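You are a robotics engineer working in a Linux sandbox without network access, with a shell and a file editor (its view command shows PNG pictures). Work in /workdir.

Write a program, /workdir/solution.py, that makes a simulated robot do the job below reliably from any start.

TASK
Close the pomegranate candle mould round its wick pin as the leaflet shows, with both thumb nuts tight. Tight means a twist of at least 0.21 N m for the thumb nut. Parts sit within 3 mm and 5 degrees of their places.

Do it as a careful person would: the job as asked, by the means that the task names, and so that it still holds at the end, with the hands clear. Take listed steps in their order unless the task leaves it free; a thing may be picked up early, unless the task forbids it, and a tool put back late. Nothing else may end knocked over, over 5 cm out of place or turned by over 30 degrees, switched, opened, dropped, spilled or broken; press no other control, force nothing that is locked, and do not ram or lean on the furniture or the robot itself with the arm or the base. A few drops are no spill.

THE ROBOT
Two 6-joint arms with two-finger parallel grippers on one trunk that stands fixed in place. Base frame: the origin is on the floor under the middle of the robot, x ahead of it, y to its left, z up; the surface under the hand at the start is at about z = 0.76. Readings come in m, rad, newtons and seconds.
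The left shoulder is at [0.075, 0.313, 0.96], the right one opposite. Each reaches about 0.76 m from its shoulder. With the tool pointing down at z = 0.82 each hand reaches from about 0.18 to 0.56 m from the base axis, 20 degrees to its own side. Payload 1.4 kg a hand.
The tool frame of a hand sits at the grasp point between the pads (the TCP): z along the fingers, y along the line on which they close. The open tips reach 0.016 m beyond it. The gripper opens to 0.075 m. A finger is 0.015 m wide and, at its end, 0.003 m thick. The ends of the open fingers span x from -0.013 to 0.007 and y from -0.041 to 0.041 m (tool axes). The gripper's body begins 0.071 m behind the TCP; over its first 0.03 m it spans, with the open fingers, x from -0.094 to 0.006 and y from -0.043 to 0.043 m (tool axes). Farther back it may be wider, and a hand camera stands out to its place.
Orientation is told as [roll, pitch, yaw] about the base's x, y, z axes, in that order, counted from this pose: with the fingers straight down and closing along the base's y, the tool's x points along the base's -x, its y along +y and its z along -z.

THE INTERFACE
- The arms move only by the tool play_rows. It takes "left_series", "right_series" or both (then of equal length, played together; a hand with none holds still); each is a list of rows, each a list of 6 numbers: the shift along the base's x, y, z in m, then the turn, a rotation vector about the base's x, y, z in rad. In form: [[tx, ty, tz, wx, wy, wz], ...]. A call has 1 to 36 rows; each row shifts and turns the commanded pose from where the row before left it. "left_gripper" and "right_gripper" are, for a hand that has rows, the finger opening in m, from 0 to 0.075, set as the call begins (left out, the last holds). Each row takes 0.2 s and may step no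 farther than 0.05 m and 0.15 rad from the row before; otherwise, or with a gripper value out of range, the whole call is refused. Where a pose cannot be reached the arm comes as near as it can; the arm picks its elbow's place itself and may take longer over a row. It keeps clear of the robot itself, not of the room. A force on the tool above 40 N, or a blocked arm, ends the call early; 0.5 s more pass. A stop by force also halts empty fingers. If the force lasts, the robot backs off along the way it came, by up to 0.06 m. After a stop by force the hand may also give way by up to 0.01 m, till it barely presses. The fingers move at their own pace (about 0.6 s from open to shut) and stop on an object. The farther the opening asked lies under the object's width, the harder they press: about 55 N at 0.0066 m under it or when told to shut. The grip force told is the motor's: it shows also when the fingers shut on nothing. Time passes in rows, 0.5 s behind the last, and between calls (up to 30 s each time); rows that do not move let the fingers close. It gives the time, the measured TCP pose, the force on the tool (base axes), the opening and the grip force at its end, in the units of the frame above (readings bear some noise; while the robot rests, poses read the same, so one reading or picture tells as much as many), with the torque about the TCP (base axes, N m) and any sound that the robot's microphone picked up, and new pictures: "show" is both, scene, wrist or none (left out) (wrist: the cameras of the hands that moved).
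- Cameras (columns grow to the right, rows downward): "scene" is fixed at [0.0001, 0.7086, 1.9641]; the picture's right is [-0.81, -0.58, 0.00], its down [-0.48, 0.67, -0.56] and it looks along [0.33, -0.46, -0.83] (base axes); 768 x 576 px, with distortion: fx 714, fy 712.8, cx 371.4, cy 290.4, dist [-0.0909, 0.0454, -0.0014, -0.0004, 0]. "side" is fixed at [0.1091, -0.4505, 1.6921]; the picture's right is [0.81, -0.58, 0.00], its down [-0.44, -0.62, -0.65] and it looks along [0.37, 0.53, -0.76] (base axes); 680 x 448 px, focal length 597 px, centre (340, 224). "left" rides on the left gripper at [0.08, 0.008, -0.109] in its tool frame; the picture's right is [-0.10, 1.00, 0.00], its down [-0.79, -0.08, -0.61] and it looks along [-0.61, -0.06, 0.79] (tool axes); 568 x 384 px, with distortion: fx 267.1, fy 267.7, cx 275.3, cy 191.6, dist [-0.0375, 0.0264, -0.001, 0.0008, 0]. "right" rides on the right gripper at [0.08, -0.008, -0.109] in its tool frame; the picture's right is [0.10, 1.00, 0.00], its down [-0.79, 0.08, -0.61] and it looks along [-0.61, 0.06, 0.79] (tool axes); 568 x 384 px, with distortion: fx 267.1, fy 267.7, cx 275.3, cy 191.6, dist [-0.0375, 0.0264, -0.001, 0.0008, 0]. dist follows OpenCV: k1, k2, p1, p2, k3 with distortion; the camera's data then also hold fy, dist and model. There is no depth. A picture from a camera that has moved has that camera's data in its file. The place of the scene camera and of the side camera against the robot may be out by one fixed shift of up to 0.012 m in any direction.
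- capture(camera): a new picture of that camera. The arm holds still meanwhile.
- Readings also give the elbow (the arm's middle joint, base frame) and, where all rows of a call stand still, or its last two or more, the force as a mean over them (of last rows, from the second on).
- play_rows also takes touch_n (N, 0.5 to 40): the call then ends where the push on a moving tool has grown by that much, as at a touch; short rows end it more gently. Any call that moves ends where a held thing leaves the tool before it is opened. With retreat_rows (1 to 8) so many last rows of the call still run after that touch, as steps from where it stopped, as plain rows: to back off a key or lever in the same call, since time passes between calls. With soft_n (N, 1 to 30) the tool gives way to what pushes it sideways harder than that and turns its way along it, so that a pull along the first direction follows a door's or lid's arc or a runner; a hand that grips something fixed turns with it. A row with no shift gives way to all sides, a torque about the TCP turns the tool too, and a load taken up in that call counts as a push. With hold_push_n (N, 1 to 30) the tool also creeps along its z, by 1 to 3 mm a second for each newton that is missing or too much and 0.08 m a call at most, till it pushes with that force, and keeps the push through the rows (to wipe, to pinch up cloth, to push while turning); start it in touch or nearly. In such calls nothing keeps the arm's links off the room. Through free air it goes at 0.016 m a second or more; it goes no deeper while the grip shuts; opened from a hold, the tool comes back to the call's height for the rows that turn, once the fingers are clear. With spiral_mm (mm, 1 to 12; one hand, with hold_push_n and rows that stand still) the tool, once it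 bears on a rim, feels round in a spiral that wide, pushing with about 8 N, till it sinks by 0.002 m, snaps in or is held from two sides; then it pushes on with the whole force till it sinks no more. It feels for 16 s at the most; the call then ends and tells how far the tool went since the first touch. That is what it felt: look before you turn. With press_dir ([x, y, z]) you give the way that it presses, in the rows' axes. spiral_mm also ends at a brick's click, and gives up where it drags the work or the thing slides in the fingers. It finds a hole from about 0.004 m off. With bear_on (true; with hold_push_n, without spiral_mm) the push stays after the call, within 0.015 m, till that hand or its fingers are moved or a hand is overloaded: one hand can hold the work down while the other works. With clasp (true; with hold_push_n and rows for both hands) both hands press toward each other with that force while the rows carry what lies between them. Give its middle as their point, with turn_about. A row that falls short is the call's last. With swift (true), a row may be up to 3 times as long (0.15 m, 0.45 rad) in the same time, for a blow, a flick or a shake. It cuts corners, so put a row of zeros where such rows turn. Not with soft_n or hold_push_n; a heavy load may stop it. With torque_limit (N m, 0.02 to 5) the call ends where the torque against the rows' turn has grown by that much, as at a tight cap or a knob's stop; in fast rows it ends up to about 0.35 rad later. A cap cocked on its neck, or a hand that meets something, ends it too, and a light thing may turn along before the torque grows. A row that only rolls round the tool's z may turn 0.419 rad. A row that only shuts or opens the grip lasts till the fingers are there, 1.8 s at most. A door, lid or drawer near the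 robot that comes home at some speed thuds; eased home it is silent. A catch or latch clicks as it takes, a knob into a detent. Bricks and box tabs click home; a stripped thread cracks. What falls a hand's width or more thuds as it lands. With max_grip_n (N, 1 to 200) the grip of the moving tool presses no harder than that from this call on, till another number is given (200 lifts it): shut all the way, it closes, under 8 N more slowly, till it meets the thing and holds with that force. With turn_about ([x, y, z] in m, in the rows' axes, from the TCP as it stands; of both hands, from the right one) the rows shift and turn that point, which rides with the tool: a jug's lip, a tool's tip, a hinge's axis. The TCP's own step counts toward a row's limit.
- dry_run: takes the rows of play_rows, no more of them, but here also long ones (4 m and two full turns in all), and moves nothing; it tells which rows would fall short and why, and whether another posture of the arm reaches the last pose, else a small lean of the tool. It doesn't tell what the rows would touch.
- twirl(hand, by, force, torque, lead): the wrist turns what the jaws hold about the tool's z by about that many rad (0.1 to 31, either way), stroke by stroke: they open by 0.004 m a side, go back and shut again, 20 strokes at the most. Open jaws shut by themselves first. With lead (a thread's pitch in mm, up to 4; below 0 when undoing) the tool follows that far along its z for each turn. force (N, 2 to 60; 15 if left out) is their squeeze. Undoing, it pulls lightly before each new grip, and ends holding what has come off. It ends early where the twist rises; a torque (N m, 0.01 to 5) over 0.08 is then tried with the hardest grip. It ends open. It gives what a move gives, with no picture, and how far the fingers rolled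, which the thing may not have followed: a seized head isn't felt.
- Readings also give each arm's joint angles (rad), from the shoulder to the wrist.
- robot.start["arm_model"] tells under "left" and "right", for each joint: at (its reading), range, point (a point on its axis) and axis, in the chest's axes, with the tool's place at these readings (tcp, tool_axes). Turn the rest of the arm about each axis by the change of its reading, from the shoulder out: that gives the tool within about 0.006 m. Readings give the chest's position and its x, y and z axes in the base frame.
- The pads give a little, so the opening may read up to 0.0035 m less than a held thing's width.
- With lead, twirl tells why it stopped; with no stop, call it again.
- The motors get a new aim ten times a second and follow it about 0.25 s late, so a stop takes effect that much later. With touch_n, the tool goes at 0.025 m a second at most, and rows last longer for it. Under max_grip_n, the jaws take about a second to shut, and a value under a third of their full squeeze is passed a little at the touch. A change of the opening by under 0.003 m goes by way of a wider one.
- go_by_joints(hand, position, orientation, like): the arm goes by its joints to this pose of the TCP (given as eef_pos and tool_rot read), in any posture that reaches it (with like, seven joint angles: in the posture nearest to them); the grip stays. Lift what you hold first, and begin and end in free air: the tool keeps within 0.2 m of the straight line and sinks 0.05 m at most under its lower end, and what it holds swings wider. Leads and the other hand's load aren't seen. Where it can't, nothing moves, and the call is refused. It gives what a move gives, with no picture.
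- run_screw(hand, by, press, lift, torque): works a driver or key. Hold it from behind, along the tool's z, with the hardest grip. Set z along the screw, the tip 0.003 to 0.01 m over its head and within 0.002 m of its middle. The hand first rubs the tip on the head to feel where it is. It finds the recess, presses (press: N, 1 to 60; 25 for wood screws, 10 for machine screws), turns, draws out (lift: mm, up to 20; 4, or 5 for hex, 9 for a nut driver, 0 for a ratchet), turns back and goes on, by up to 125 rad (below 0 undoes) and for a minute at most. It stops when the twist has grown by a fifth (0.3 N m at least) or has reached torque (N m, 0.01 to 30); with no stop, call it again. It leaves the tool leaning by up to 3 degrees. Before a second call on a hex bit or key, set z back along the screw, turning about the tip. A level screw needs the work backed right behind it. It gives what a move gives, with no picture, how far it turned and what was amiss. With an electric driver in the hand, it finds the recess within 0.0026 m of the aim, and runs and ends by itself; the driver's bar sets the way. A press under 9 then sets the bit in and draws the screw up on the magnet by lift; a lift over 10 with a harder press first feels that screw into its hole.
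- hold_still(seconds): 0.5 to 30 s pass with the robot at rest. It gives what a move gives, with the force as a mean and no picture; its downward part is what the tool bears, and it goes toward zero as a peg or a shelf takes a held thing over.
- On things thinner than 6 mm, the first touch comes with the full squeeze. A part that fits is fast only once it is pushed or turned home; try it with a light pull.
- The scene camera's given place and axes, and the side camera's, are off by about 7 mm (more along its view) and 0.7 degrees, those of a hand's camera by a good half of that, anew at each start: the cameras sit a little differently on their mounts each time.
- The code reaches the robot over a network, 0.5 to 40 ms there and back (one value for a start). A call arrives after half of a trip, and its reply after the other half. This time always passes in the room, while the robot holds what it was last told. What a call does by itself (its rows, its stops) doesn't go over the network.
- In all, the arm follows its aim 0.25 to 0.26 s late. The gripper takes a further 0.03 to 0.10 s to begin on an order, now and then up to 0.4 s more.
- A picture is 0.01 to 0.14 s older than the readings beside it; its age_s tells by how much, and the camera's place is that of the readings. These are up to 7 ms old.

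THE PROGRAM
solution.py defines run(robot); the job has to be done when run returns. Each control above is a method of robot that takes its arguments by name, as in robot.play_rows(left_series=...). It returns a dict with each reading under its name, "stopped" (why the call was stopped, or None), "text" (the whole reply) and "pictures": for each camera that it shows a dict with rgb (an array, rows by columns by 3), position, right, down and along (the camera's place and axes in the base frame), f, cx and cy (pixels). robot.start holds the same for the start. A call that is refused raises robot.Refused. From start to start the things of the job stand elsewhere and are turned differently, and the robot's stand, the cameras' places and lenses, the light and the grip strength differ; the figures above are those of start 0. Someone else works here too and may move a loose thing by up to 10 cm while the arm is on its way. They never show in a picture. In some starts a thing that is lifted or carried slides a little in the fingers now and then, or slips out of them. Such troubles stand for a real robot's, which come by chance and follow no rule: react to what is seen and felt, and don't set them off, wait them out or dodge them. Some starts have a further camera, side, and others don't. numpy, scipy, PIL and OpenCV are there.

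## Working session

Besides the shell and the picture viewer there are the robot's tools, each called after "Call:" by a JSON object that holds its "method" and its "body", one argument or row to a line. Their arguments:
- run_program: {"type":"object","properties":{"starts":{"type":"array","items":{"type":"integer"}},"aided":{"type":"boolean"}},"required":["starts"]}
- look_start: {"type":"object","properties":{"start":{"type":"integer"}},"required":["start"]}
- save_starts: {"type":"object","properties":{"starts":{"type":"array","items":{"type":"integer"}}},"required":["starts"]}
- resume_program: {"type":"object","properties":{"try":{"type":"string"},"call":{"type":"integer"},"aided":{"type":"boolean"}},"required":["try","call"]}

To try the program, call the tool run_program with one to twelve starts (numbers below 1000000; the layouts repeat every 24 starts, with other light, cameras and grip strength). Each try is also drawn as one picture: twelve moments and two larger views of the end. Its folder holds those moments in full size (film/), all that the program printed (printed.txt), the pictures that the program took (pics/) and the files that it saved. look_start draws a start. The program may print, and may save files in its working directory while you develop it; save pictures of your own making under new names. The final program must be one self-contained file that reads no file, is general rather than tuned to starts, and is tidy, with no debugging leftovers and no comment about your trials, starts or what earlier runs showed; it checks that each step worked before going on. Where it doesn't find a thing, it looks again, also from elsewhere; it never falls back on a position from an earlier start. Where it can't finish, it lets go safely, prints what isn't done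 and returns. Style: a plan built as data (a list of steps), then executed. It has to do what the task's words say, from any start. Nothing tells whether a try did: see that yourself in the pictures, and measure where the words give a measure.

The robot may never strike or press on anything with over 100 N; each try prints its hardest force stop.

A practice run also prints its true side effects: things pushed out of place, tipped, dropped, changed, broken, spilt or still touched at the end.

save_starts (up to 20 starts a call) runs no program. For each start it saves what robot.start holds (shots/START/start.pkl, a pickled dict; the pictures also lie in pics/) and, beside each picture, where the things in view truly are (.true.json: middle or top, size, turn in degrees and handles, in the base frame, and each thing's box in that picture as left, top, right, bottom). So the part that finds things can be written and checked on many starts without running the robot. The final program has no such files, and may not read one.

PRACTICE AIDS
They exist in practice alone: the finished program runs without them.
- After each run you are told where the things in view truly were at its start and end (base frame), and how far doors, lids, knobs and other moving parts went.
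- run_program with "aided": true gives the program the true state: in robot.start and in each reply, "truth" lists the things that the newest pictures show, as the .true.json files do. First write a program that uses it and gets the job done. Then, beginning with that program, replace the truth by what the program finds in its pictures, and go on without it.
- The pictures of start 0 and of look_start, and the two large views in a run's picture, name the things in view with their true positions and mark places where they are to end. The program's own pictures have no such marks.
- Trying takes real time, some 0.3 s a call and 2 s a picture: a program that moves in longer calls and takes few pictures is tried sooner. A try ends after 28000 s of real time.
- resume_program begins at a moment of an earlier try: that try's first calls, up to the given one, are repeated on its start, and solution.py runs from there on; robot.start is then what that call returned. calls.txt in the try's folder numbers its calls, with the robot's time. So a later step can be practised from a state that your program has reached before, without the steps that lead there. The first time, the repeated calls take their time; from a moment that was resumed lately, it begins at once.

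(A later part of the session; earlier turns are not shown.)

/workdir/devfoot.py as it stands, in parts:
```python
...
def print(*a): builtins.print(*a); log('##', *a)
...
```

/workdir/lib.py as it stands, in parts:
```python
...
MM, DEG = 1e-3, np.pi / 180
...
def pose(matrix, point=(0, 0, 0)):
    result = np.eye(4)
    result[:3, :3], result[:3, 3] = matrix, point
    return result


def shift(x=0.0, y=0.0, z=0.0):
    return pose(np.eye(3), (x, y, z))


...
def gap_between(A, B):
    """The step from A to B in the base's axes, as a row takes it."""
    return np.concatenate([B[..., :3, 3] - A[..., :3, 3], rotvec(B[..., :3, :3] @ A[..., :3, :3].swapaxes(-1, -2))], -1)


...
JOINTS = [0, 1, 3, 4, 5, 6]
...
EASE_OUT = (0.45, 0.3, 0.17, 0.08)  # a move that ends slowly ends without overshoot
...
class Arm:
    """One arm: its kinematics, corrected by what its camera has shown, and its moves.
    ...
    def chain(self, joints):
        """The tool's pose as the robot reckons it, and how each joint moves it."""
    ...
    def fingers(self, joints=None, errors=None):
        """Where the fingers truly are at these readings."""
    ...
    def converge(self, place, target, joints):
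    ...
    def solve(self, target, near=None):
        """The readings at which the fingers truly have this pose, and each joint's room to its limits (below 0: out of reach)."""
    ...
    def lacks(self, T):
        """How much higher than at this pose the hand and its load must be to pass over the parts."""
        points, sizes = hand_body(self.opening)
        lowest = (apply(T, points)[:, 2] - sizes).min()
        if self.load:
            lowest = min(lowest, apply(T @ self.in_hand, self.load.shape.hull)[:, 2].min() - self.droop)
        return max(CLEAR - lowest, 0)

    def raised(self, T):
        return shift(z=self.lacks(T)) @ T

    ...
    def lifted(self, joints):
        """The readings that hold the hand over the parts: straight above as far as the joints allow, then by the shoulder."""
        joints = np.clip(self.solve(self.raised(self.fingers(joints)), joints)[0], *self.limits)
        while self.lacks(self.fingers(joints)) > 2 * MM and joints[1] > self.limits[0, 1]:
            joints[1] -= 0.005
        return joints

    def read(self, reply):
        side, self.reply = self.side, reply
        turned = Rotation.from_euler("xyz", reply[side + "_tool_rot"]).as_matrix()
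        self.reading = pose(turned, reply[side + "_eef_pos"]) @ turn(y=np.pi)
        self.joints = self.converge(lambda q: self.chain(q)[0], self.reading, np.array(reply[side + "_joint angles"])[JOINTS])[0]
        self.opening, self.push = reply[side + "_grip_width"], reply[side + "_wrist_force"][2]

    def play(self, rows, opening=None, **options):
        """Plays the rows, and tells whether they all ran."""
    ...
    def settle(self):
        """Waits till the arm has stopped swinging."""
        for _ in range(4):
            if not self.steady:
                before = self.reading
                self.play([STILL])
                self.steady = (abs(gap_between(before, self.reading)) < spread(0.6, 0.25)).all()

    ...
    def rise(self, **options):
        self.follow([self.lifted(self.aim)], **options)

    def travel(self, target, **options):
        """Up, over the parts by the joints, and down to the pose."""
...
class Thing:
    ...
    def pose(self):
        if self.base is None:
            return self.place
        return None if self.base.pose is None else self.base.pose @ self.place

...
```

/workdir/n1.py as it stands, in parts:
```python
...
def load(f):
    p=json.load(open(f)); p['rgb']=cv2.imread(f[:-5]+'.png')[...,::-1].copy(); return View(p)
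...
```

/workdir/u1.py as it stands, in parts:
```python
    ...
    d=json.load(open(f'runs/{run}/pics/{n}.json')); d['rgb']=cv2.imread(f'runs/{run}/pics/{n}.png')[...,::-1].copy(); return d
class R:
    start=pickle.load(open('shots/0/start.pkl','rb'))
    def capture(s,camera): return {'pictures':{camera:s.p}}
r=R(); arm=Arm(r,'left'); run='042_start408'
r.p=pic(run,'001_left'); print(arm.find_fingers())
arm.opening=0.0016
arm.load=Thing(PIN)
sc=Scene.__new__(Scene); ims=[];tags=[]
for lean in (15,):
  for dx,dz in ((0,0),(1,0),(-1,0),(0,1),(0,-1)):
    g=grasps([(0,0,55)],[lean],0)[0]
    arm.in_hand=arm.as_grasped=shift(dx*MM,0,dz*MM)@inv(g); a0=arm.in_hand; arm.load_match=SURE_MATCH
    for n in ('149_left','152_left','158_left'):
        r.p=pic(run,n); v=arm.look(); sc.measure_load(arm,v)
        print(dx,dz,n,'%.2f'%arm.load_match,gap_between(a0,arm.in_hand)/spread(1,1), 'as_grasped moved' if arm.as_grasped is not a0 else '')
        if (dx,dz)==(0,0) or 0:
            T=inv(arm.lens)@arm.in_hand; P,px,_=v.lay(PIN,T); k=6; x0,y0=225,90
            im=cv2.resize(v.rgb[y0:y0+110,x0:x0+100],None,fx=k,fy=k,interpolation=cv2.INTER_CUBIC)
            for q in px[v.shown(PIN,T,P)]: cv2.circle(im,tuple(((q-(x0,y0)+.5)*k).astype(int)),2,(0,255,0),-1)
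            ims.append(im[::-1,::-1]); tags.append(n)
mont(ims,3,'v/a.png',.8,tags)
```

View /workdir/v/a.png

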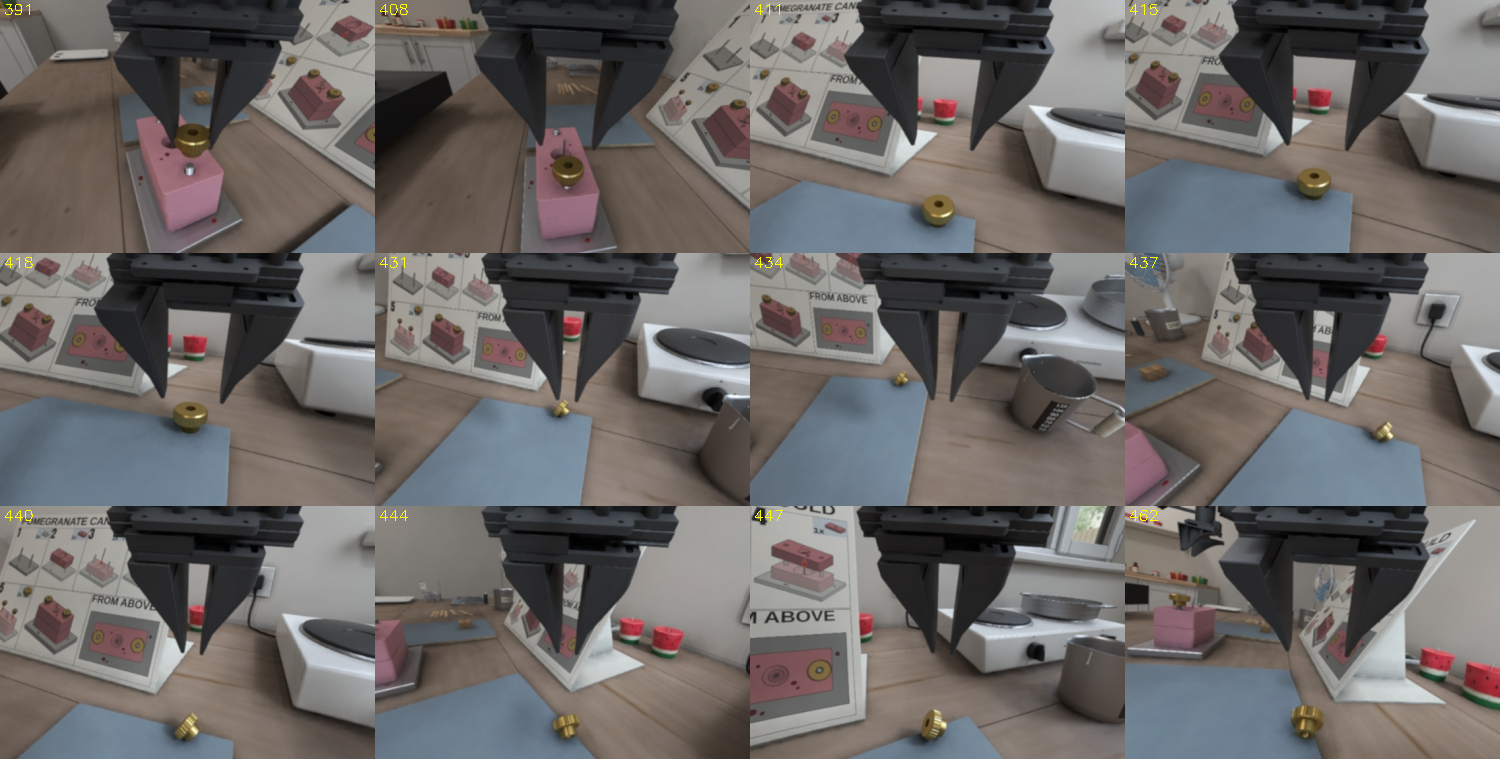

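```bash
cd /workdir; cat > solution.py <<'E'
import numpy as np
def run(robot):
    s = robot.start
    print(s.get('stopped')); print(s.get('text','')[:1500])
    robot.capture(camera='scene'); robot.capture(camera='right')
    r = robot.hold_still(seconds=1); print({k: np.round(v,3).tolist() for k, v in r.items() if k.startswith('right')})
E
```

```text
(no output)
```

Call:
{"method": "resume_program", "body": {
  "try": "049_start421",
  "call": 402
}}

```text
start 421: the program ran to its end; ended at 632 s after 3 calls; force stops 1, the hardest at 40 N; side effects: none; picture: runs/050_start421/film.png
truly, at the start (base frame, m): mould clamp plate middle [0.436, 0.099, 0.803], turned -87.0 degrees; lower mould half middle [0.372, 0.348, 0.785], turned 125.0 degrees; wick pin middle [0.571, 0.306, 0.816], turned -91.0 degrees; upper mould half middle [0.421, -0.183, 0.784], turned 90.0 degrees; thumb nut middle [0.604, -0.258, 0.769], turned -42.0 degrees; thumb nut middle [0.638, -0.175, 0.778], turned 65.0 degrees; sponge middle [0.225, -0.53, 0.776]; candle snuffer middle [0.258, -0.67, 0.775], turned 174.0 degrees; trivet middle [0.45, -0.61, 0.769], turned -85.0 degrees; lower mould board middle [0.51, 0.306, 0.775], turned -91.0 degrees; steel wax pitcher middle [0.613, -0.426, 0.808], turned 60.0 degrees; upper mould board middle [0.514, -0.121, 0.764], turned -85.0 degrees; steel wax pitcher middle [0.599, -0.637, 0.808], turned 30.0 degrees
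truly, at the end (base frame, m): mould clamp plate middle [0.436, 0.099, 0.803], turned -87.0 degrees; lower mould half middle [0.437, 0.099, 0.791], turned 93.0 degrees; wick pin middle [0.438, 0.098, 0.818], turned -114.0 degrees; upper mould half middle [0.436, 0.099, 0.823], turned -87.0 degrees; thumb nut middle [0.439, 0.053, 0.853], turned -41.0 degrees; thumb nut middle [0.64, -0.159, 0.781], turned 42.0 degrees; upper mould board middle [0.514, -0.121, 0.764], turned -85.0 degrees; steel wax pitcher middle [0.613, -0.426, 0.808], turned 60.0 degrees; left hot plate heat dial middle [0.723, -0.395, 0.803], turned to 210.0 degrees (shut 210.0, open 0.0); mould leaflet middle [0.783, 0.123, 0.893], turned -90.0 degrees; craft stick middle [0.47, 0.585, 0.761], turned -92.0 degrees; craft stick middle [0.482, 0.574, 0.761], turned -91.0 degrees; lower mould board middle [0.51, 0.306, 0.775], turned -91.0 degrees; craft stick middle [0.512, 0.569, 0.761], turned -88.0 degrees; craft stick middle [0.497, 0.591, 0.761], turned -90.0 degrees; craft stick middle [0.537, 0.597, 0.761], turned -81.0 degrees
truly, parts that move: left hot plate heat dial turns from 210 (shut) to 0 (open) degrees: 210 at the start, 210 to 210 on the way, 210 at the end; right hot plate heat dial turns from 210 (shut) to 0 (open) degrees: 210 at the start, 210 to 210 on the way, 210 at the end
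stopped in row 13 (right hand): the force on the tool passed its limit at 40 N (the readings are from after the stop); the commanded pose is now the measured one
time: 630.7
left_eef_pos: [0.2781, 0.421, 1.0021]
left_tool_rot: [-0.018, 0.061, 0.038]
left_wrist_force: [-1.3, -1.1, -1.8]
left_torque: [-0.02, 0.01, 0.01]
left_grip_width: 0.0698
left_finger_force: 0.0
left_joint angles: [-0.435, 0.126, 0.0, 1.618, 1.463, 1.578, -0.394]
left_elbow: [0.1069, 0.3207, 1.2217]
right_eef_pos: [0.6142, -0.1648, 0.8804]
right_tool_rot: [0.026, -0.496, 0.761]
right_wrist_force: [-3.0, -0.4, -1.2]
right_torque: [0.01, 0.04, 0.0]
right_grip_width: 0.0453
right_finger_force: 0.1
right_joint angles: [0.195, 1.147, 0.0, 0.48, 1.101, 1.29, -0.515]
right_elbow: [0.3158, -0.2515, 1.068]
right joints allow a turn about the tool's z of: [0.349, -1.571]
chest position: [-0.0002, 0.0002, 0.9601]
chest axes: [[1.0, 0.0, 0.0001], [0.0, 1.0, 0.0], [-0.0001, 0.0, 1.0]]
stops so far: 1, the hardest at 40 N
stopped in row 13 (right hand): the force on the tool passed its limit at 40 N (the readings are from after the stop); the commanded pose is now the measured one
{'right_eef_pos': [0.615, -0.164, 0.885], 'right_tool_rot': [0.014, -0.51, 0.768], 'right_wrist_force': [5.8, 1.5, 0.6], 'right_mean force': [5.45, 0.7, 0.22], 'right_torque': [-0.02, 0.01, -0.01], 'right_grip_width': 0.045, 'right_finger_force': 0.1, 'right_joint angles': [0.195, 1.114, 0.0, 0.532, 1.065, 1.29, -0.513], 'right_elbow': [0.312, -0.25, 1.073]}
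```

```bash
cd /workdir; cat > xstop.py <<'E'
# ---- dev: stops with a stretched elbow
import json
CAMS = %s
def cam(n):
    d = CAMS[n]; return pose(Rotation.from_matrix(np.array([d[k] for k in ('right', 'down', 'along')]).T).as_matrix(), d['position'])
old_lifted, old_follow = Arm.lifted, Arm.follow
def new_lifted(self, joints):
    least = min(joints[2], 0.6)
    joints = self.solve(self.raised(self.fingers(joints)), joints)[0]
    joints = np.clip(joints + max(least - joints[2], 0) * np.array([0, -0.5, 1, -0.5, 0, 0]), *self.limits)
    while self.lacks(self.fingers(joints)) > 2 * MM and joints[1] > self.limits[0, 1]:
        joints[1] -= 0.005
    return joints
def new_follow(self, path, pace=0.02, swing=0.1, trim=False, **options):
    if trim:
        self.settle()
    rows, before, self.steady = [], self.reading if trim else self.chain(self.aim)[0], False
    for joints in path:
        after = self.chain(joints)[0]
        gap = gap_between(before, after)
        ease = np.clip(min(joints[2], self.aim[2]) / 0.7, 0.5, 1) ** 2
        count = int(max(norm(gap[:3]) / pace, norm(gap[3:]) / swing, abs(joints[2] - self.aim[2]) / (5 * pace)) / ease) + 1
        rows, before, self.aim = rows + [gap / count] * count, after, joints
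    return self.play(rows[:-1] + [share * rows[-1] for share in EASE_OUT], **options)
def run(robot):
    np.set_printoptions(precision=2, suppress=True)
    arm = Arm(robot, 'right')
    def tool(n): return arm.fingers(arm.converge(lambda q: arm.chain(q)[0], cam(n) @ inv(arm.lens), arm.solve(cam(n) @ inv(arm.lens))[0])[0])
    A, B, C = tool('447'), tool('462'), tool('386')
    for name, Arm.lifted, Arm.follow in (('old', old_lifted, old_follow), ('lift', new_lifted, old_follow), ('both', new_lifted, new_follow)):
        q = arm.solve(B)[0]; print(name, 'goal', q, 'lifted', arm.lifted(q))
        out = []
        for k in range(6):
            for T in ((A, C)[k %% 2], shift(x=0.002 * (k // 2)) @ B):
                try: arm.travel(T); out.append('.')
                except Setback as e: out.append('S%%.2f' %% arm.joints[2])
            arm.rise(pace=0.012); out.append('r' if arm.reply['stopped'] is None and 'stopped in' not in arm.reply['text'] else 'R')
        print(name, ' '.join(out), arm.reply['text'].count('stops so far') and arm.reply['text'].split('stops so far')[1][:30])
E
python3 - <<'E'
import json,glob
C={str(n):{k:v for k,v in json.load(open(glob.glob(f'/workdir/runs/049_start421/pics/{n}_*.json')[0])).items() if k in('right','down','along','position')} for n in (447,462,386)}
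s=open('/workdir/xstop.py').read()%C
open('/workdir/solution.py','w').write(open('/workdir/lib.py').read()+s)
E
```

```text
(no output)
```

Call:
{"method": "run_program", "body": {
  "starts": [421],
  "aided": true
}}

```text
start 421: the program ran to its end; ended at 181 s after 62 calls; force stops 11, the hardest at 40 N; side effects: none; picture: runs/051_start421/film.png
truly, at the start (base frame, m): mould clamp plate middle [0.436, 0.099, 0.803], turned -87.0 degrees; lower mould half middle [0.372, 0.348, 0.785], turned 125.0 degrees; wick pin middle [0.571, 0.306, 0.816], turned -91.0 degrees; upper mould half middle [0.421, -0.183, 0.784], turned 90.0 degrees; thumb nut middle [0.604, -0.258, 0.769], turned -42.0 degrees; thumb nut middle [0.638, -0.175, 0.778], turned 65.0 degrees; sponge middle [0.225, -0.53, 0.776]; candle snuffer middle [0.258, -0.67, 0.775], turned 174.0 degrees; trivet middle [0.45, -0.61, 0.769], turned -85.0 degrees; lower mould board middle [0.51, 0.306, 0.775], turned -91.0 degrees; steel wax pitcher middle [0.613, -0.426, 0.808], turned 60.0 degrees; upper mould board middle [0.514, -0.121, 0.764], turned -85.0 degrees; steel wax pitcher middle [0.599, -0.637, 0.808], turned 30.0 degrees
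truly, at the end (base frame, m): mould clamp plate middle [0.436, 0.099, 0.803], turned -87.0 degrees; lower mould half middle [0.372, 0.348, 0.785], turned 125.0 degrees; wick pin middle [0.571, 0.306, 0.816], turned -91.0 degrees; upper mould half middle [0.421, -0.183, 0.784], turned 90.0 degrees; thumb nut middle [0.604, -0.258, 0.769], turned -42.0 degrees; thumb nut middle [0.638, -0.175, 0.778], turned 65.0 degrees; upper mould board middle [0.514, -0.121, 0.764], turned -85.0 degrees; mould leaflet middle [0.783, 0.123, 0.893], turned -90.0 degrees; lower mould board middle [0.51, 0.306, 0.775], turned -91.0 degrees; steel wax pitcher middle [0.613, -0.426, 0.808], turned 60.0 degrees; left hot plate heat dial middle [0.723, -0.395, 0.803], turned to 210.0 degrees (shut 210.0, open 0.0)
truly, parts that move: left hot plate heat dial turns from 210 (shut) to 0 (open) degrees: 210 at the start, 210 to 210 on the way, 210 at the end
old goal [ 0.11  1.04  0.83  0.77  0.9  -1.03] lifted [ 0.11  1.04  0.68  0.92  0.9  -1.03]
old . . r . . r S0.46 . r . . r . . r . . r : 3, the hardest at 40 N
lift goal [ 0.11  1.04  0.83  0.77  0.9  -1.03] lifted [ 0.11  1.04  0.68  0.92  0.9  -1.03]
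lift S0.45 . r . . r . . r . . R . . r . . r : 9, the hardest at 40 N
both goal [ 0.11  1.04  0.83  0.77  0.9  -1.03] lifted [ 0.11  1.04  0.68  0.92  0.9  -1.03]
both . . r . . r . . r . . r . . r . . r : 11, the hardest at 40 N
```

```bash
cd /workdir; python3 - <<'E'
s=open('/workdir/solution.py').read()
s=s[:s.rindex('def run(robot):')]+'''
class R:
    def __init__(s, r): s.r, s.start, s.Refused, s.tag = r, r.start, r.Refused, ''
    def __getattr__(s, k):
        def g(**a):
            r = getattr(s.r, k)(**a)
            if k == 'play_rows' and len(a['right_series']) > 1:
                print(s.tag, len(a['right_series']), 'aim', s.arm.aim, 'q', np.array(r['right_joint angles'])[JOINTS], 'F', np.round(r['right_wrist_force']), (r['stopped'] or '')[:17])
            return r
        return g
def run(robot):
    np.set_printoptions(precision=2, suppress=True)
    robot = R(robot); arm = robot.arm = Arm(robot, 'right')
    def tool(n): return arm.fingers(arm.converge(lambda q: arm.chain(q)[0], cam(n) @ inv(arm.lens), arm.solve(cam(n) @ inv(arm.lens))[0])[0])
    A, B, C = tool('447'), tool('462'), tool('386')
    print(arm.limits)
    for k in range(4):
        for tag, T in (('A', A), ('B', B)):
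            robot.tag = tag
            try: arm.travel(T)
            except Setback as e: robot.capture(camera='scene'); robot.capture(camera='side')
        robot.tag = 'r'; arm.rise(pace=0.012)
        if k == 0: robot.capture(camera='side')
'''
open('/workdir/solution.py','w').write(s)
E
```

```text
(no output)
```

Call:
{"method": "run_program", "body": {
  "starts": [421],
  "aided": true
}}

```text
start 421: the program ran to its end; ended at 46 s after 13 calls; force stops 0; side effects: none; picture: runs/052_start421/film.png
truly, at the start (base frame, m): mould clamp plate middle [0.436, 0.099, 0.803], turned -87.0 degrees; lower mould half middle [0.372, 0.348, 0.785], turned 125.0 degrees; wick pin middle [0.571, 0.306, 0.816], turned -91.0 degrees; upper mould half middle [0.421, -0.183, 0.784], turned 90.0 degrees; thumb nut middle [0.604, -0.258, 0.769], turned -42.0 degrees; thumb nut middle [0.638, -0.175, 0.778], turned 65.0 degrees; sponge middle [0.225, -0.53, 0.776]; candle snuffer middle [0.258, -0.67, 0.775], turned 174.0 degrees; trivet middle [0.45, -0.61, 0.769], turned -85.0 degrees; lower mould board middle [0.51, 0.306, 0.775], turned -91.0 degrees; steel wax pitcher middle [0.613, -0.426, 0.808], turned 60.0 degrees; upper mould board middle [0.514, -0.121, 0.764], turned -85.0 degrees; steel wax pitcher middle [0.599, -0.637, 0.808], turned 30.0 degrees
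truly, at the end (base frame, m): mould clamp plate middle [0.436, 0.099, 0.803], turned -87.0 degrees; lower mould half middle [0.372, 0.348, 0.785], turned 125.0 degrees; wick pin middle [0.571, 0.306, 0.816], turned -91.0 degrees; upper mould half middle [0.421, -0.183, 0.784], turned 90.0 degrees; thumb nut middle [0.604, -0.258, 0.769], turned -42.0 degrees; thumb nut middle [0.638, -0.175, 0.778], turned 65.0 degrees; upper mould board middle [0.514, -0.121, 0.764], turned -85.0 degrees; left hot plate heat dial middle [0.723, -0.395, 0.803], turned to 210.0 degrees (shut 210.0, open 0.0); steel wax pitcher middle [0.613, -0.426, 0.808], turned 60.0 degrees; mould leaflet middle [0.783, 0.123, 0.893], turned -90.0 degrees; lower mould board middle [0.51, 0.306, 0.775], turned -91.0 degrees; watermelon candle middle [0.98, -0.07, 0.797], turned -135.0 degrees; watermelon candle middle [0.97, 0.03, 0.797], turned 82.0 degrees; hot plate middle [0.865, -0.51, 0.802], turned -90.0 degrees; hot plate cord middle [1.032, -0.27, 0.786]; hot plate plug middle [1.072, -0.21, 0.9], turned -90.0 degrees
truly, parts that move: left hot plate heat dial turns from 210 (shut) to 0 (open) degrees: 210 at the start, 210 to 210 on the way, 210 at the end
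[[-2.54 -1.5   0.13 -1.5   0.07 -2.02]
 [ 2.98  2.02  2.35  1.5   3.07  2.02]]
A 27 aim [0.33 0.96 0.8  0.84 1.98 0.73] q [0.33 0.96 0.8  0.85 1.97 0.73] F [2. 0. 0.] 
B 21 aim [ 0.11  1.04  0.83  0.77  0.9  -1.03] q [ 0.11  1.03  0.84  0.77  0.91 -1.02] F [3. 0. 0.] 
r 7 aim [ 0.11  1.04  0.68  0.92  0.9  -1.03] q [ 0.11  1.03  0.69  0.91  0.91 -1.03] F [-6. -1. -1.] 
A 20 aim [0.33 0.96 0.8  0.84 1.98 0.73] q [0.34 0.96 0.81 0.84 1.97 0.73] F [-2. -1. -1.] 
B 21 aim [ 0.11  1.04  0.83  0.77  0.9  -1.03] q [ 0.11  1.05  0.81  0.79  0.91 -1.03] F [ 5. -0.  1.] 
r 7 aim [ 0.11  1.04  0.68  0.92  0.9  -1.03] q [ 0.11  1.04  0.66  0.93  0.91 -1.03] F [-6. -0. -2.] 
A 20 aim [0.33 0.96 0.8  0.84 1.98 0.73] q [0.33 0.96 0.79 0.86 1.97 0.73] F [5. 2. 0.] 
B 21 aim [ 0.11  1.04  0.83  0.77  0.9  -1.03] q [ 0.11  1.04  0.82  0.79  0.91 -1.03] F [4. 0. 0.] 
r 7 aim [ 0.11  1.04  0.68  0.92  0.9  -1.03] q [ 0.11  1.04  0.68  0.92  0.91 -1.03] F [ 0. -0.  0.] 
A 20 aim [0.33 0.96 0.8  0.84 1.98 0.73] q [0.34 0.96 0.81 0.84 1.97 0.73] F [-3. -2. -1.] 
B 21 aim [ 0.11  1.04  0.83  0.77  0.9  -1.03] q [ 0.11  1.04  0.83  0.78  0.91 -1.03] F [-2. -1. -0.] 
r 7 aim [ 0.11  1.04  0.68  0.92  0.9  -1.03] q [ 0.11  1.03  0.69  0.91  0.91 -1.03] F [4. 1. 1.]
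```

```bash
cd /workdir; python3 - <<'E'
s=open('/workdir/solution.py').read()
s=s.replace("if k == 'play_rows' and len(a['right_series']) > 1:","if k == 'play_rows' and r['stopped']:").replace("(r['stopped'] or '')[:17])","(r['stopped'] or '')[:17], np.round(r['right_eef_pos'], 3)); s.r.capture(camera='side')")
s=s[:s.rindex('    print(arm.limits)')]+'''
    for name, Arm.lifted, Arm.follow in (('old', old_lifted, old_follow), ('lift', new_lifted, old_follow), ('both', new_lifted, new_follow)):
        way = np.linspace(arm.lifted(arm.solve(A)[0]), arm.lifted(arm.solve(B)[0]), 12)
        print(name, 'elbow on the way', np.array([arm.lifted(q)[2] for q in way]))
        for k in range(6):
            for tag, T in (('AC'[k % 2], (A, C)[k % 2]), ('B', shift(x=0.002 * (k // 2)) @ B)):
                robot.tag = f'{name} {k} {tag}'
                try: arm.travel(T)
                except Setback as e: pass
            robot.tag = f'{name} {k} r'; arm.rise(pace=0.012)
'''
open('/workdir/solution.py','w').write(s)
E
```

```text
(no output)
```

Call:
{"method": "run_program", "body": {
  "starts": [421],
  "aided": true
}}

```text
start 421: the program ran to its end; ended at 138 s after 66 calls; force stops 7, the hardest at 40 N; side effects: none; picture: runs/053_start421/film.png
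truly, at the start (base frame, m): mould clamp plate middle [0.436, 0.099, 0.803], turned -87.0 degrees; lower mould half middle [0.372, 0.348, 0.785], turned 125.0 degrees; wick pin middle [0.571, 0.306, 0.816], turned -91.0 degrees; upper mould half middle [0.421, -0.183, 0.784], turned 90.0 degrees; thumb nut middle [0.604, -0.258, 0.769], turned -42.0 degrees; thumb nut middle [0.638, -0.175, 0.778], turned 65.0 degrees; sponge middle [0.225, -0.53, 0.776]; candle snuffer middle [0.258, -0.67, 0.775], turned 174.0 degrees; trivet middle [0.45, -0.61, 0.769], turned -85.0 degrees; lower mould board middle [0.51, 0.306, 0.775], turned -91.0 degrees; steel wax pitcher middle [0.613, -0.426, 0.808], turned 60.0 degrees; upper mould board middle [0.514, -0.121, 0.764], turned -85.0 degrees; steel wax pitcher middle [0.599, -0.637, 0.808], turned 30.0 degrees
truly, at the end (base frame, m): mould clamp plate middle [0.436, 0.099, 0.803], turned -87.0 degrees; lower mould half middle [0.372, 0.348, 0.785], turned 125.0 degrees; wick pin middle [0.571, 0.306, 0.816], turned -91.0 degrees; upper mould half middle [0.421, -0.183, 0.784], turned 90.0 degrees; thumb nut middle [0.604, -0.258, 0.769], turned -42.0 degrees; thumb nut middle [0.638, -0.175, 0.778], turned 65.0 degrees; upper mould board middle [0.514, -0.121, 0.764], turned -85.0 degrees; mould leaflet middle [0.783, 0.123, 0.893], turned -90.0 degrees; lower mould board middle [0.51, 0.306, 0.775], turned -91.0 degrees; steel wax pitcher middle [0.613, -0.426, 0.808], turned 60.0 degrees; left hot plate heat dial middle [0.723, -0.395, 0.803], turned to 210.0 degrees (shut 210.0, open 0.0)
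truly, parts that move: left hot plate heat dial turns from 210 (shut) to 0 (open) degrees: 210 at the start, 210 to 210 on the way, 210 at the end
old elbow on the way [0.79 0.76 0.74 0.72 0.7  0.68 0.66 0.66 0.66 0.67 0.68 0.68]
old 2 A 20 aim [0.33 0.96 0.8  0.84 1.98 0.73] q [ 0.41  1.19  0.48  1.2   1.13 -0.68] F [ 3.  1. -1.] stopped in row 2  [ 0.54 -0.04  0.86]
old 3 r 7 aim [ 0.11  1.06  0.65  0.94  0.9  -1.03] q [ 0.41  1.2   0.43  1.19  1.13 -0.68] F [ 1.  1. -2.] stopped in row 2  [ 0.55 -0.03  0.87]
lift elbow on the way [0.79 0.76 0.74 0.72 0.7  0.68 0.66 0.66 0.66 0.67 0.68 0.68]
lift 0 A 20 aim [0.33 0.96 0.8  0.84 1.98 0.73] q [ 0.43  1.18  0.45  1.21  1.14 -0.63] F [-9. -4. -7.] stopped in row 3  [ 0.54 -0.03  0.87]
lift 3 r 7 aim [ 0.11  1.06  0.65  0.94  0.9  -1.03] q [ 0.44  1.13  0.45  1.2   1.15 -0.6 ] F [-1. -1. -1.] stopped in row 2  [ 0.54 -0.02  0.9 ]
both elbow on the way [0.79 0.76 0.74 0.72 0.7  0.68 0.66 0.66 0.66 0.67 0.68 0.68]
both 0 r 7 aim [ 0.11  1.04  0.68  0.92  0.9  -1.03] q [ 0.41  1.19  0.44  1.21  1.14 -0.64] F [-1. -0. -4.] stopped in row 2  [ 0.54 -0.04  0.87]
both 1 r 7 aim [ 0.11  1.04  0.68  0.92  0.9  -1.03] q [ 0.42  1.21  0.5   1.22  1.14 -0.68] F [ 0. -0. -1.] stopped in row 2  [ 0.53 -0.04  0.84]
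```

```bash
cd /workdir; python3 - <<'E'
s=open('/workdir/solution.py').read()
s=s.replace("if k == 'play_rows' and r['stopped']:","if k == 'play_rows':").replace("; s.r.capture(camera='side')",", '%.1f' % r['time'], [l[:230] for l in r['text'].split('\\n') if not l.startswith(('left', 'right_', 'chest', 'time', 'stop'))])")
s=s[:s.rindex('    for name, Arm.lifted')]+'''
    way = np.linspace(arm.lifted(arm.solve(C)[0]), arm.lifted(arm.solve(B)[0]), 9)
    for q in way: print(arm.lifted(q), arm.fingers(arm.lifted(q))[:3, 3] * 100)
    for k in range(3):
        for tag, T in (('C', C), ('B', B)):
            robot.tag = f'{k} {tag}'
            try: arm.travel(T)
            except Setback as e: pass
        robot.tag = f'{k} r'; arm.rise(pace=0.012)
'''
open('/workdir/solution.py','w').write(s)
E
```

```text
(no output)
```

Call:
{"method": "run_program", "body": {
  "starts": [421],
  "aided": true
}}

```text
start 421: the program crashed; ended at 0 s after 0 calls; force stops 0; side effects: none; picture: runs/054_start421/film.png
truly, at the start (base frame, m): mould clamp plate middle [0.436, 0.099, 0.803], turned -87.0 degrees; lower mould half middle [0.372, 0.348, 0.785], turned 125.0 degrees; wick pin middle [0.571, 0.306, 0.816], turned -91.0 degrees; upper mould half middle [0.421, -0.183, 0.784], turned 90.0 degrees; thumb nut middle [0.604, -0.258, 0.769], turned -42.0 degrees; thumb nut middle [0.638, -0.175, 0.778], turned 65.0 degrees; sponge middle [0.225, -0.53, 0.776]; candle snuffer middle [0.258, -0.67, 0.775], turned 174.0 degrees; trivet middle [0.45, -0.61, 0.769], turned -85.0 degrees; lower mould board middle [0.51, 0.306, 0.775], turned -91.0 degrees; steel wax pitcher middle [0.613, -0.426, 0.808], turned 60.0 degrees; upper mould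 board middle [0.514, -0.121, 0.764], turned -85.0 degrees; steel wax pitcher middle [0.599, -0.637, 0.808], turned 30.0 degrees
truly, at the end (base frame, m): mould clamp plate middle [0.436, 0.099, 0.803], turned -87.0 degrees; lower mould half middle [0.372, 0.348, 0.785], turned 125.0 degrees; wick pin middle [0.571, 0.306, 0.816], turned -91.0 degrees; upper mould half middle [0.421, -0.183, 0.784], turned 90.0 degrees; thumb nut middle [0.604, -0.258, 0.769], turned -42.0 degrees; thumb nut middle [0.638, -0.175, 0.778], turned 65.0 degrees; sponge middle [0.225, -0.53, 0.776]; candle snuffer middle [0.258, -0.67, 0.775], turned 174.0 degrees; trivet middle [0.45, -0.61, 0.769], turned -85.0 degrees; lower mould board middle [0.51, 0.306, 0.775], turned -91.0 degrees; steel wax pitcher middle [0.613, -0.426, 0.808], turned 60.0 degrees; upper mould board middle [0.514, -0.121, 0.764], turned -85.0 degrees; steel wax pitcher middle [0.599, -0.637, 0.808], turned 30.0 degrees
Traceback (most recent call last):
  File "solution.py", line 1820
    print(s.tag, len(a['right_series']), 'aim', s.arm.aim, 'q', np.array(r['right_joint angles'])[JOINTS], 'F', np.round(r['right_wrist_force']), (r['stopped'] or '')[:17], np.round(r['right_eef_pos'], 3)), '%.1f' % r['time'], [l[:230] for l in r['text'].split('\n') if not l.startswith(('left', 'right_', 'chest', 'time', 'stop'))])
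                                                                                                                                                                                                                                                                                                                                            ^
SyntaxError: unmatched ')'
```

```bash
cd /workdir; sed -i "s/np.round(r\['right_eef_pos'\], 3)), '%.1f'/np.round(r['right_eef_pos'], 3), '%.1f'/" solution.py; python3 -c "import ast;ast.parse(open('/workdir/solution.py').read())"
```

```text
(no output)
```

Call:
{"method": "run_program", "body": {
  "starts": [421],
  "aided": true
}}

```text
start 421: the program ran to its end; ended at 29 s after 12 calls; force stops 3, the hardest at 40 N; side effects: none; picture: runs/055_start421/film.png
truly, at the start (base frame, m): mould clamp plate middle [0.436, 0.099, 0.803], turned -87.0 degrees; lower mould half middle [0.372, 0.348, 0.785], turned 125.0 degrees; wick pin middle [0.571, 0.306, 0.816], turned -91.0 degrees; upper mould half middle [0.421, -0.183, 0.784], turned 90.0 degrees; thumb nut middle [0.604, -0.258, 0.769], turned -42.0 degrees; thumb nut middle [0.638, -0.175, 0.778], turned 65.0 degrees; sponge middle [0.225, -0.53, 0.776]; candle snuffer middle [0.258, -0.67, 0.775], turned 174.0 degrees; trivet middle [0.45, -0.61, 0.769], turned -85.0 degrees; lower mould board middle [0.51, 0.306, 0.775], turned -91.0 degrees; steel wax pitcher middle [0.613, -0.426, 0.808], turned 60.0 degrees; upper mould board middle [0.514, -0.121, 0.764], turned -85.0 degrees; steel wax pitcher middle [0.599, -0.637, 0.808], turned 30.0 degrees
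truly, at the end (base frame, m): mould clamp plate middle [0.436, 0.099, 0.803], turned -87.0 degrees; lower mould half middle [0.372, 0.348, 0.785], turned 125.0 degrees; wick pin middle [0.571, 0.306, 0.816], turned -91.0 degrees; upper mould half middle [0.421, -0.183, 0.784], turned 90.0 degrees; thumb nut middle [0.604, -0.258, 0.769], turned -42.0 degrees; thumb nut middle [0.638, -0.175, 0.778], turned 65.0 degrees; upper mould board middle [0.514, -0.121, 0.764], turned -85.0 degrees; mould leaflet middle [0.783, 0.123, 0.893], turned -90.0 degrees; lower mould board middle [0.51, 0.306, 0.775], turned -91.0 degrees; steel wax pitcher middle [0.613, -0.426, 0.808], turned 60.0 degrees; left hot plate heat dial middle [0.723, -0.395, 0.803], turned to 210.0 degrees (shut 210.0, open 0.0); watermelon candle middle [0.98, -0.07, 0.797], turned -135.0 degrees
truly, parts that move: left hot plate heat dial turns from 210 (shut) to 0 (open) degrees: 210 at the start, 210 to 210 on the way, 210 at the end
rm; short by 0.032 m and 0.052 rad)', "right joints allow a turn about the tool's z of: [2.269, 0.0]"]
0 B 22 aim [ 0.11  1.04  0.83  0.77  0.9  -1.03] q [ 0.23  1.17  0.32  1.19  1.09 -0.79] F [-3. -1.  0.]  [ 0.61 -0.12  0.92] 8.6 ["right hand out of reach, approached as far as the arm can: row 13 (row 13: the arm can't take that pose from this posture; short by 0.013 m and 0.017 rad)", "right joints allow a turn about the tool's z of: [0.0, 0.0]"]
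0 r 7 aim [ 0.11  1.04  0.68  0.92  0.9  -1.03] q [ 0.23  1.2   0.51  1.21  1.08 -0.79] F [-4. -1. -2.] stopped in row 3  [ 0.57 -0.13  0.84] 10.9 ["right hand out of reach, approached as far as the arm can: row 2 (row 2: the arm can't take that pose from this posture; short by 0.009 m and 0.0 rad)", "right joints allow a turn about the tool's z of: [0.175, -1.222]"]
1 C 20 aim [ 0.88  0.76  1.07  0.92  1.5  -0.15] q [ 0.24  1.14  0.5   1.25  1.1  -0.78] F [ 2. -0.  0.] stopped in row 4  [ 0.57 -0.13  0.88] 14.2 ["right joints allow a turn about the tool's z of: [0.175, -1.222]"]
1 B 11 aim [ 0.11  1.04  0.83  0.77  0.9  -1.03] q [ 0.11  1.06  0.8   0.79  0.9  -1.03] F [ 6. -0.  0.]  [ 0.64 -0.16  0.87] 18.0 ["right joints allow a turn about the tool's z of: [0.524, -0.873]"]
1 r 7 aim [ 0.11  1.04  0.68  0.92  0.9  -1.03] q [ 0.11  1.05  0.65  0.93  0.9  -1.03] F [-6. -0. -0.]  [ 0.64 -0.16  0.91] 19.9 ["right joints allow a turn about the tool's z of: [0.175, -0.873]"]
2 C 21 aim [ 0.88  0.76  1.07  0.92  1.5  -0.15] q [ 0.77  0.8   1.02  0.92  1.41 -0.28] F [-0. -1. -0.]  [0.42 0.07 0.9 ] 23.4 ['right hand out of reach, approached as far as the arm can: row 15 (row 15: the arm would meet the other arm; short by 0.004 m and 0.0 rad)', "right joints allow a turn about the tool's z of: [2.443, 0.0]"]
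2 B 22 aim [ 0.11  1.04  0.83  0.77  0.9  -1.03] q [ 0.39  1.18  0.35  1.15  1.11 -0.72] F [-4. -1.  1.]  [ 0.58 -0.04  0.9 ] 25.9 ["right hand out of reach, approached as far as the arm can: row 10 (row 10: the arm can't take that pose from this posture; short by 0.013 m and 0.017 rad)", "right joints allow a turn about the tool's z of: [0.0, 0.0]"]
2 r 7 aim [ 0.11  1.04  0.68  0.92  0.9  -1.03] q [ 0.39  1.17  0.47  1.16  1.1  -0.72] F [ 1.  0. -2.] stopped in row 2  [ 0.56 -0.04  0.87] 27.6 ["right hand out of reach, approached as far as the arm can: row 1 (row 1: the arm can't take that pose from this posture; short by 0.006 m and 0.0 rad)", "right joints allow a turn about the tool's z of: [0.175, -1.222]"]
```

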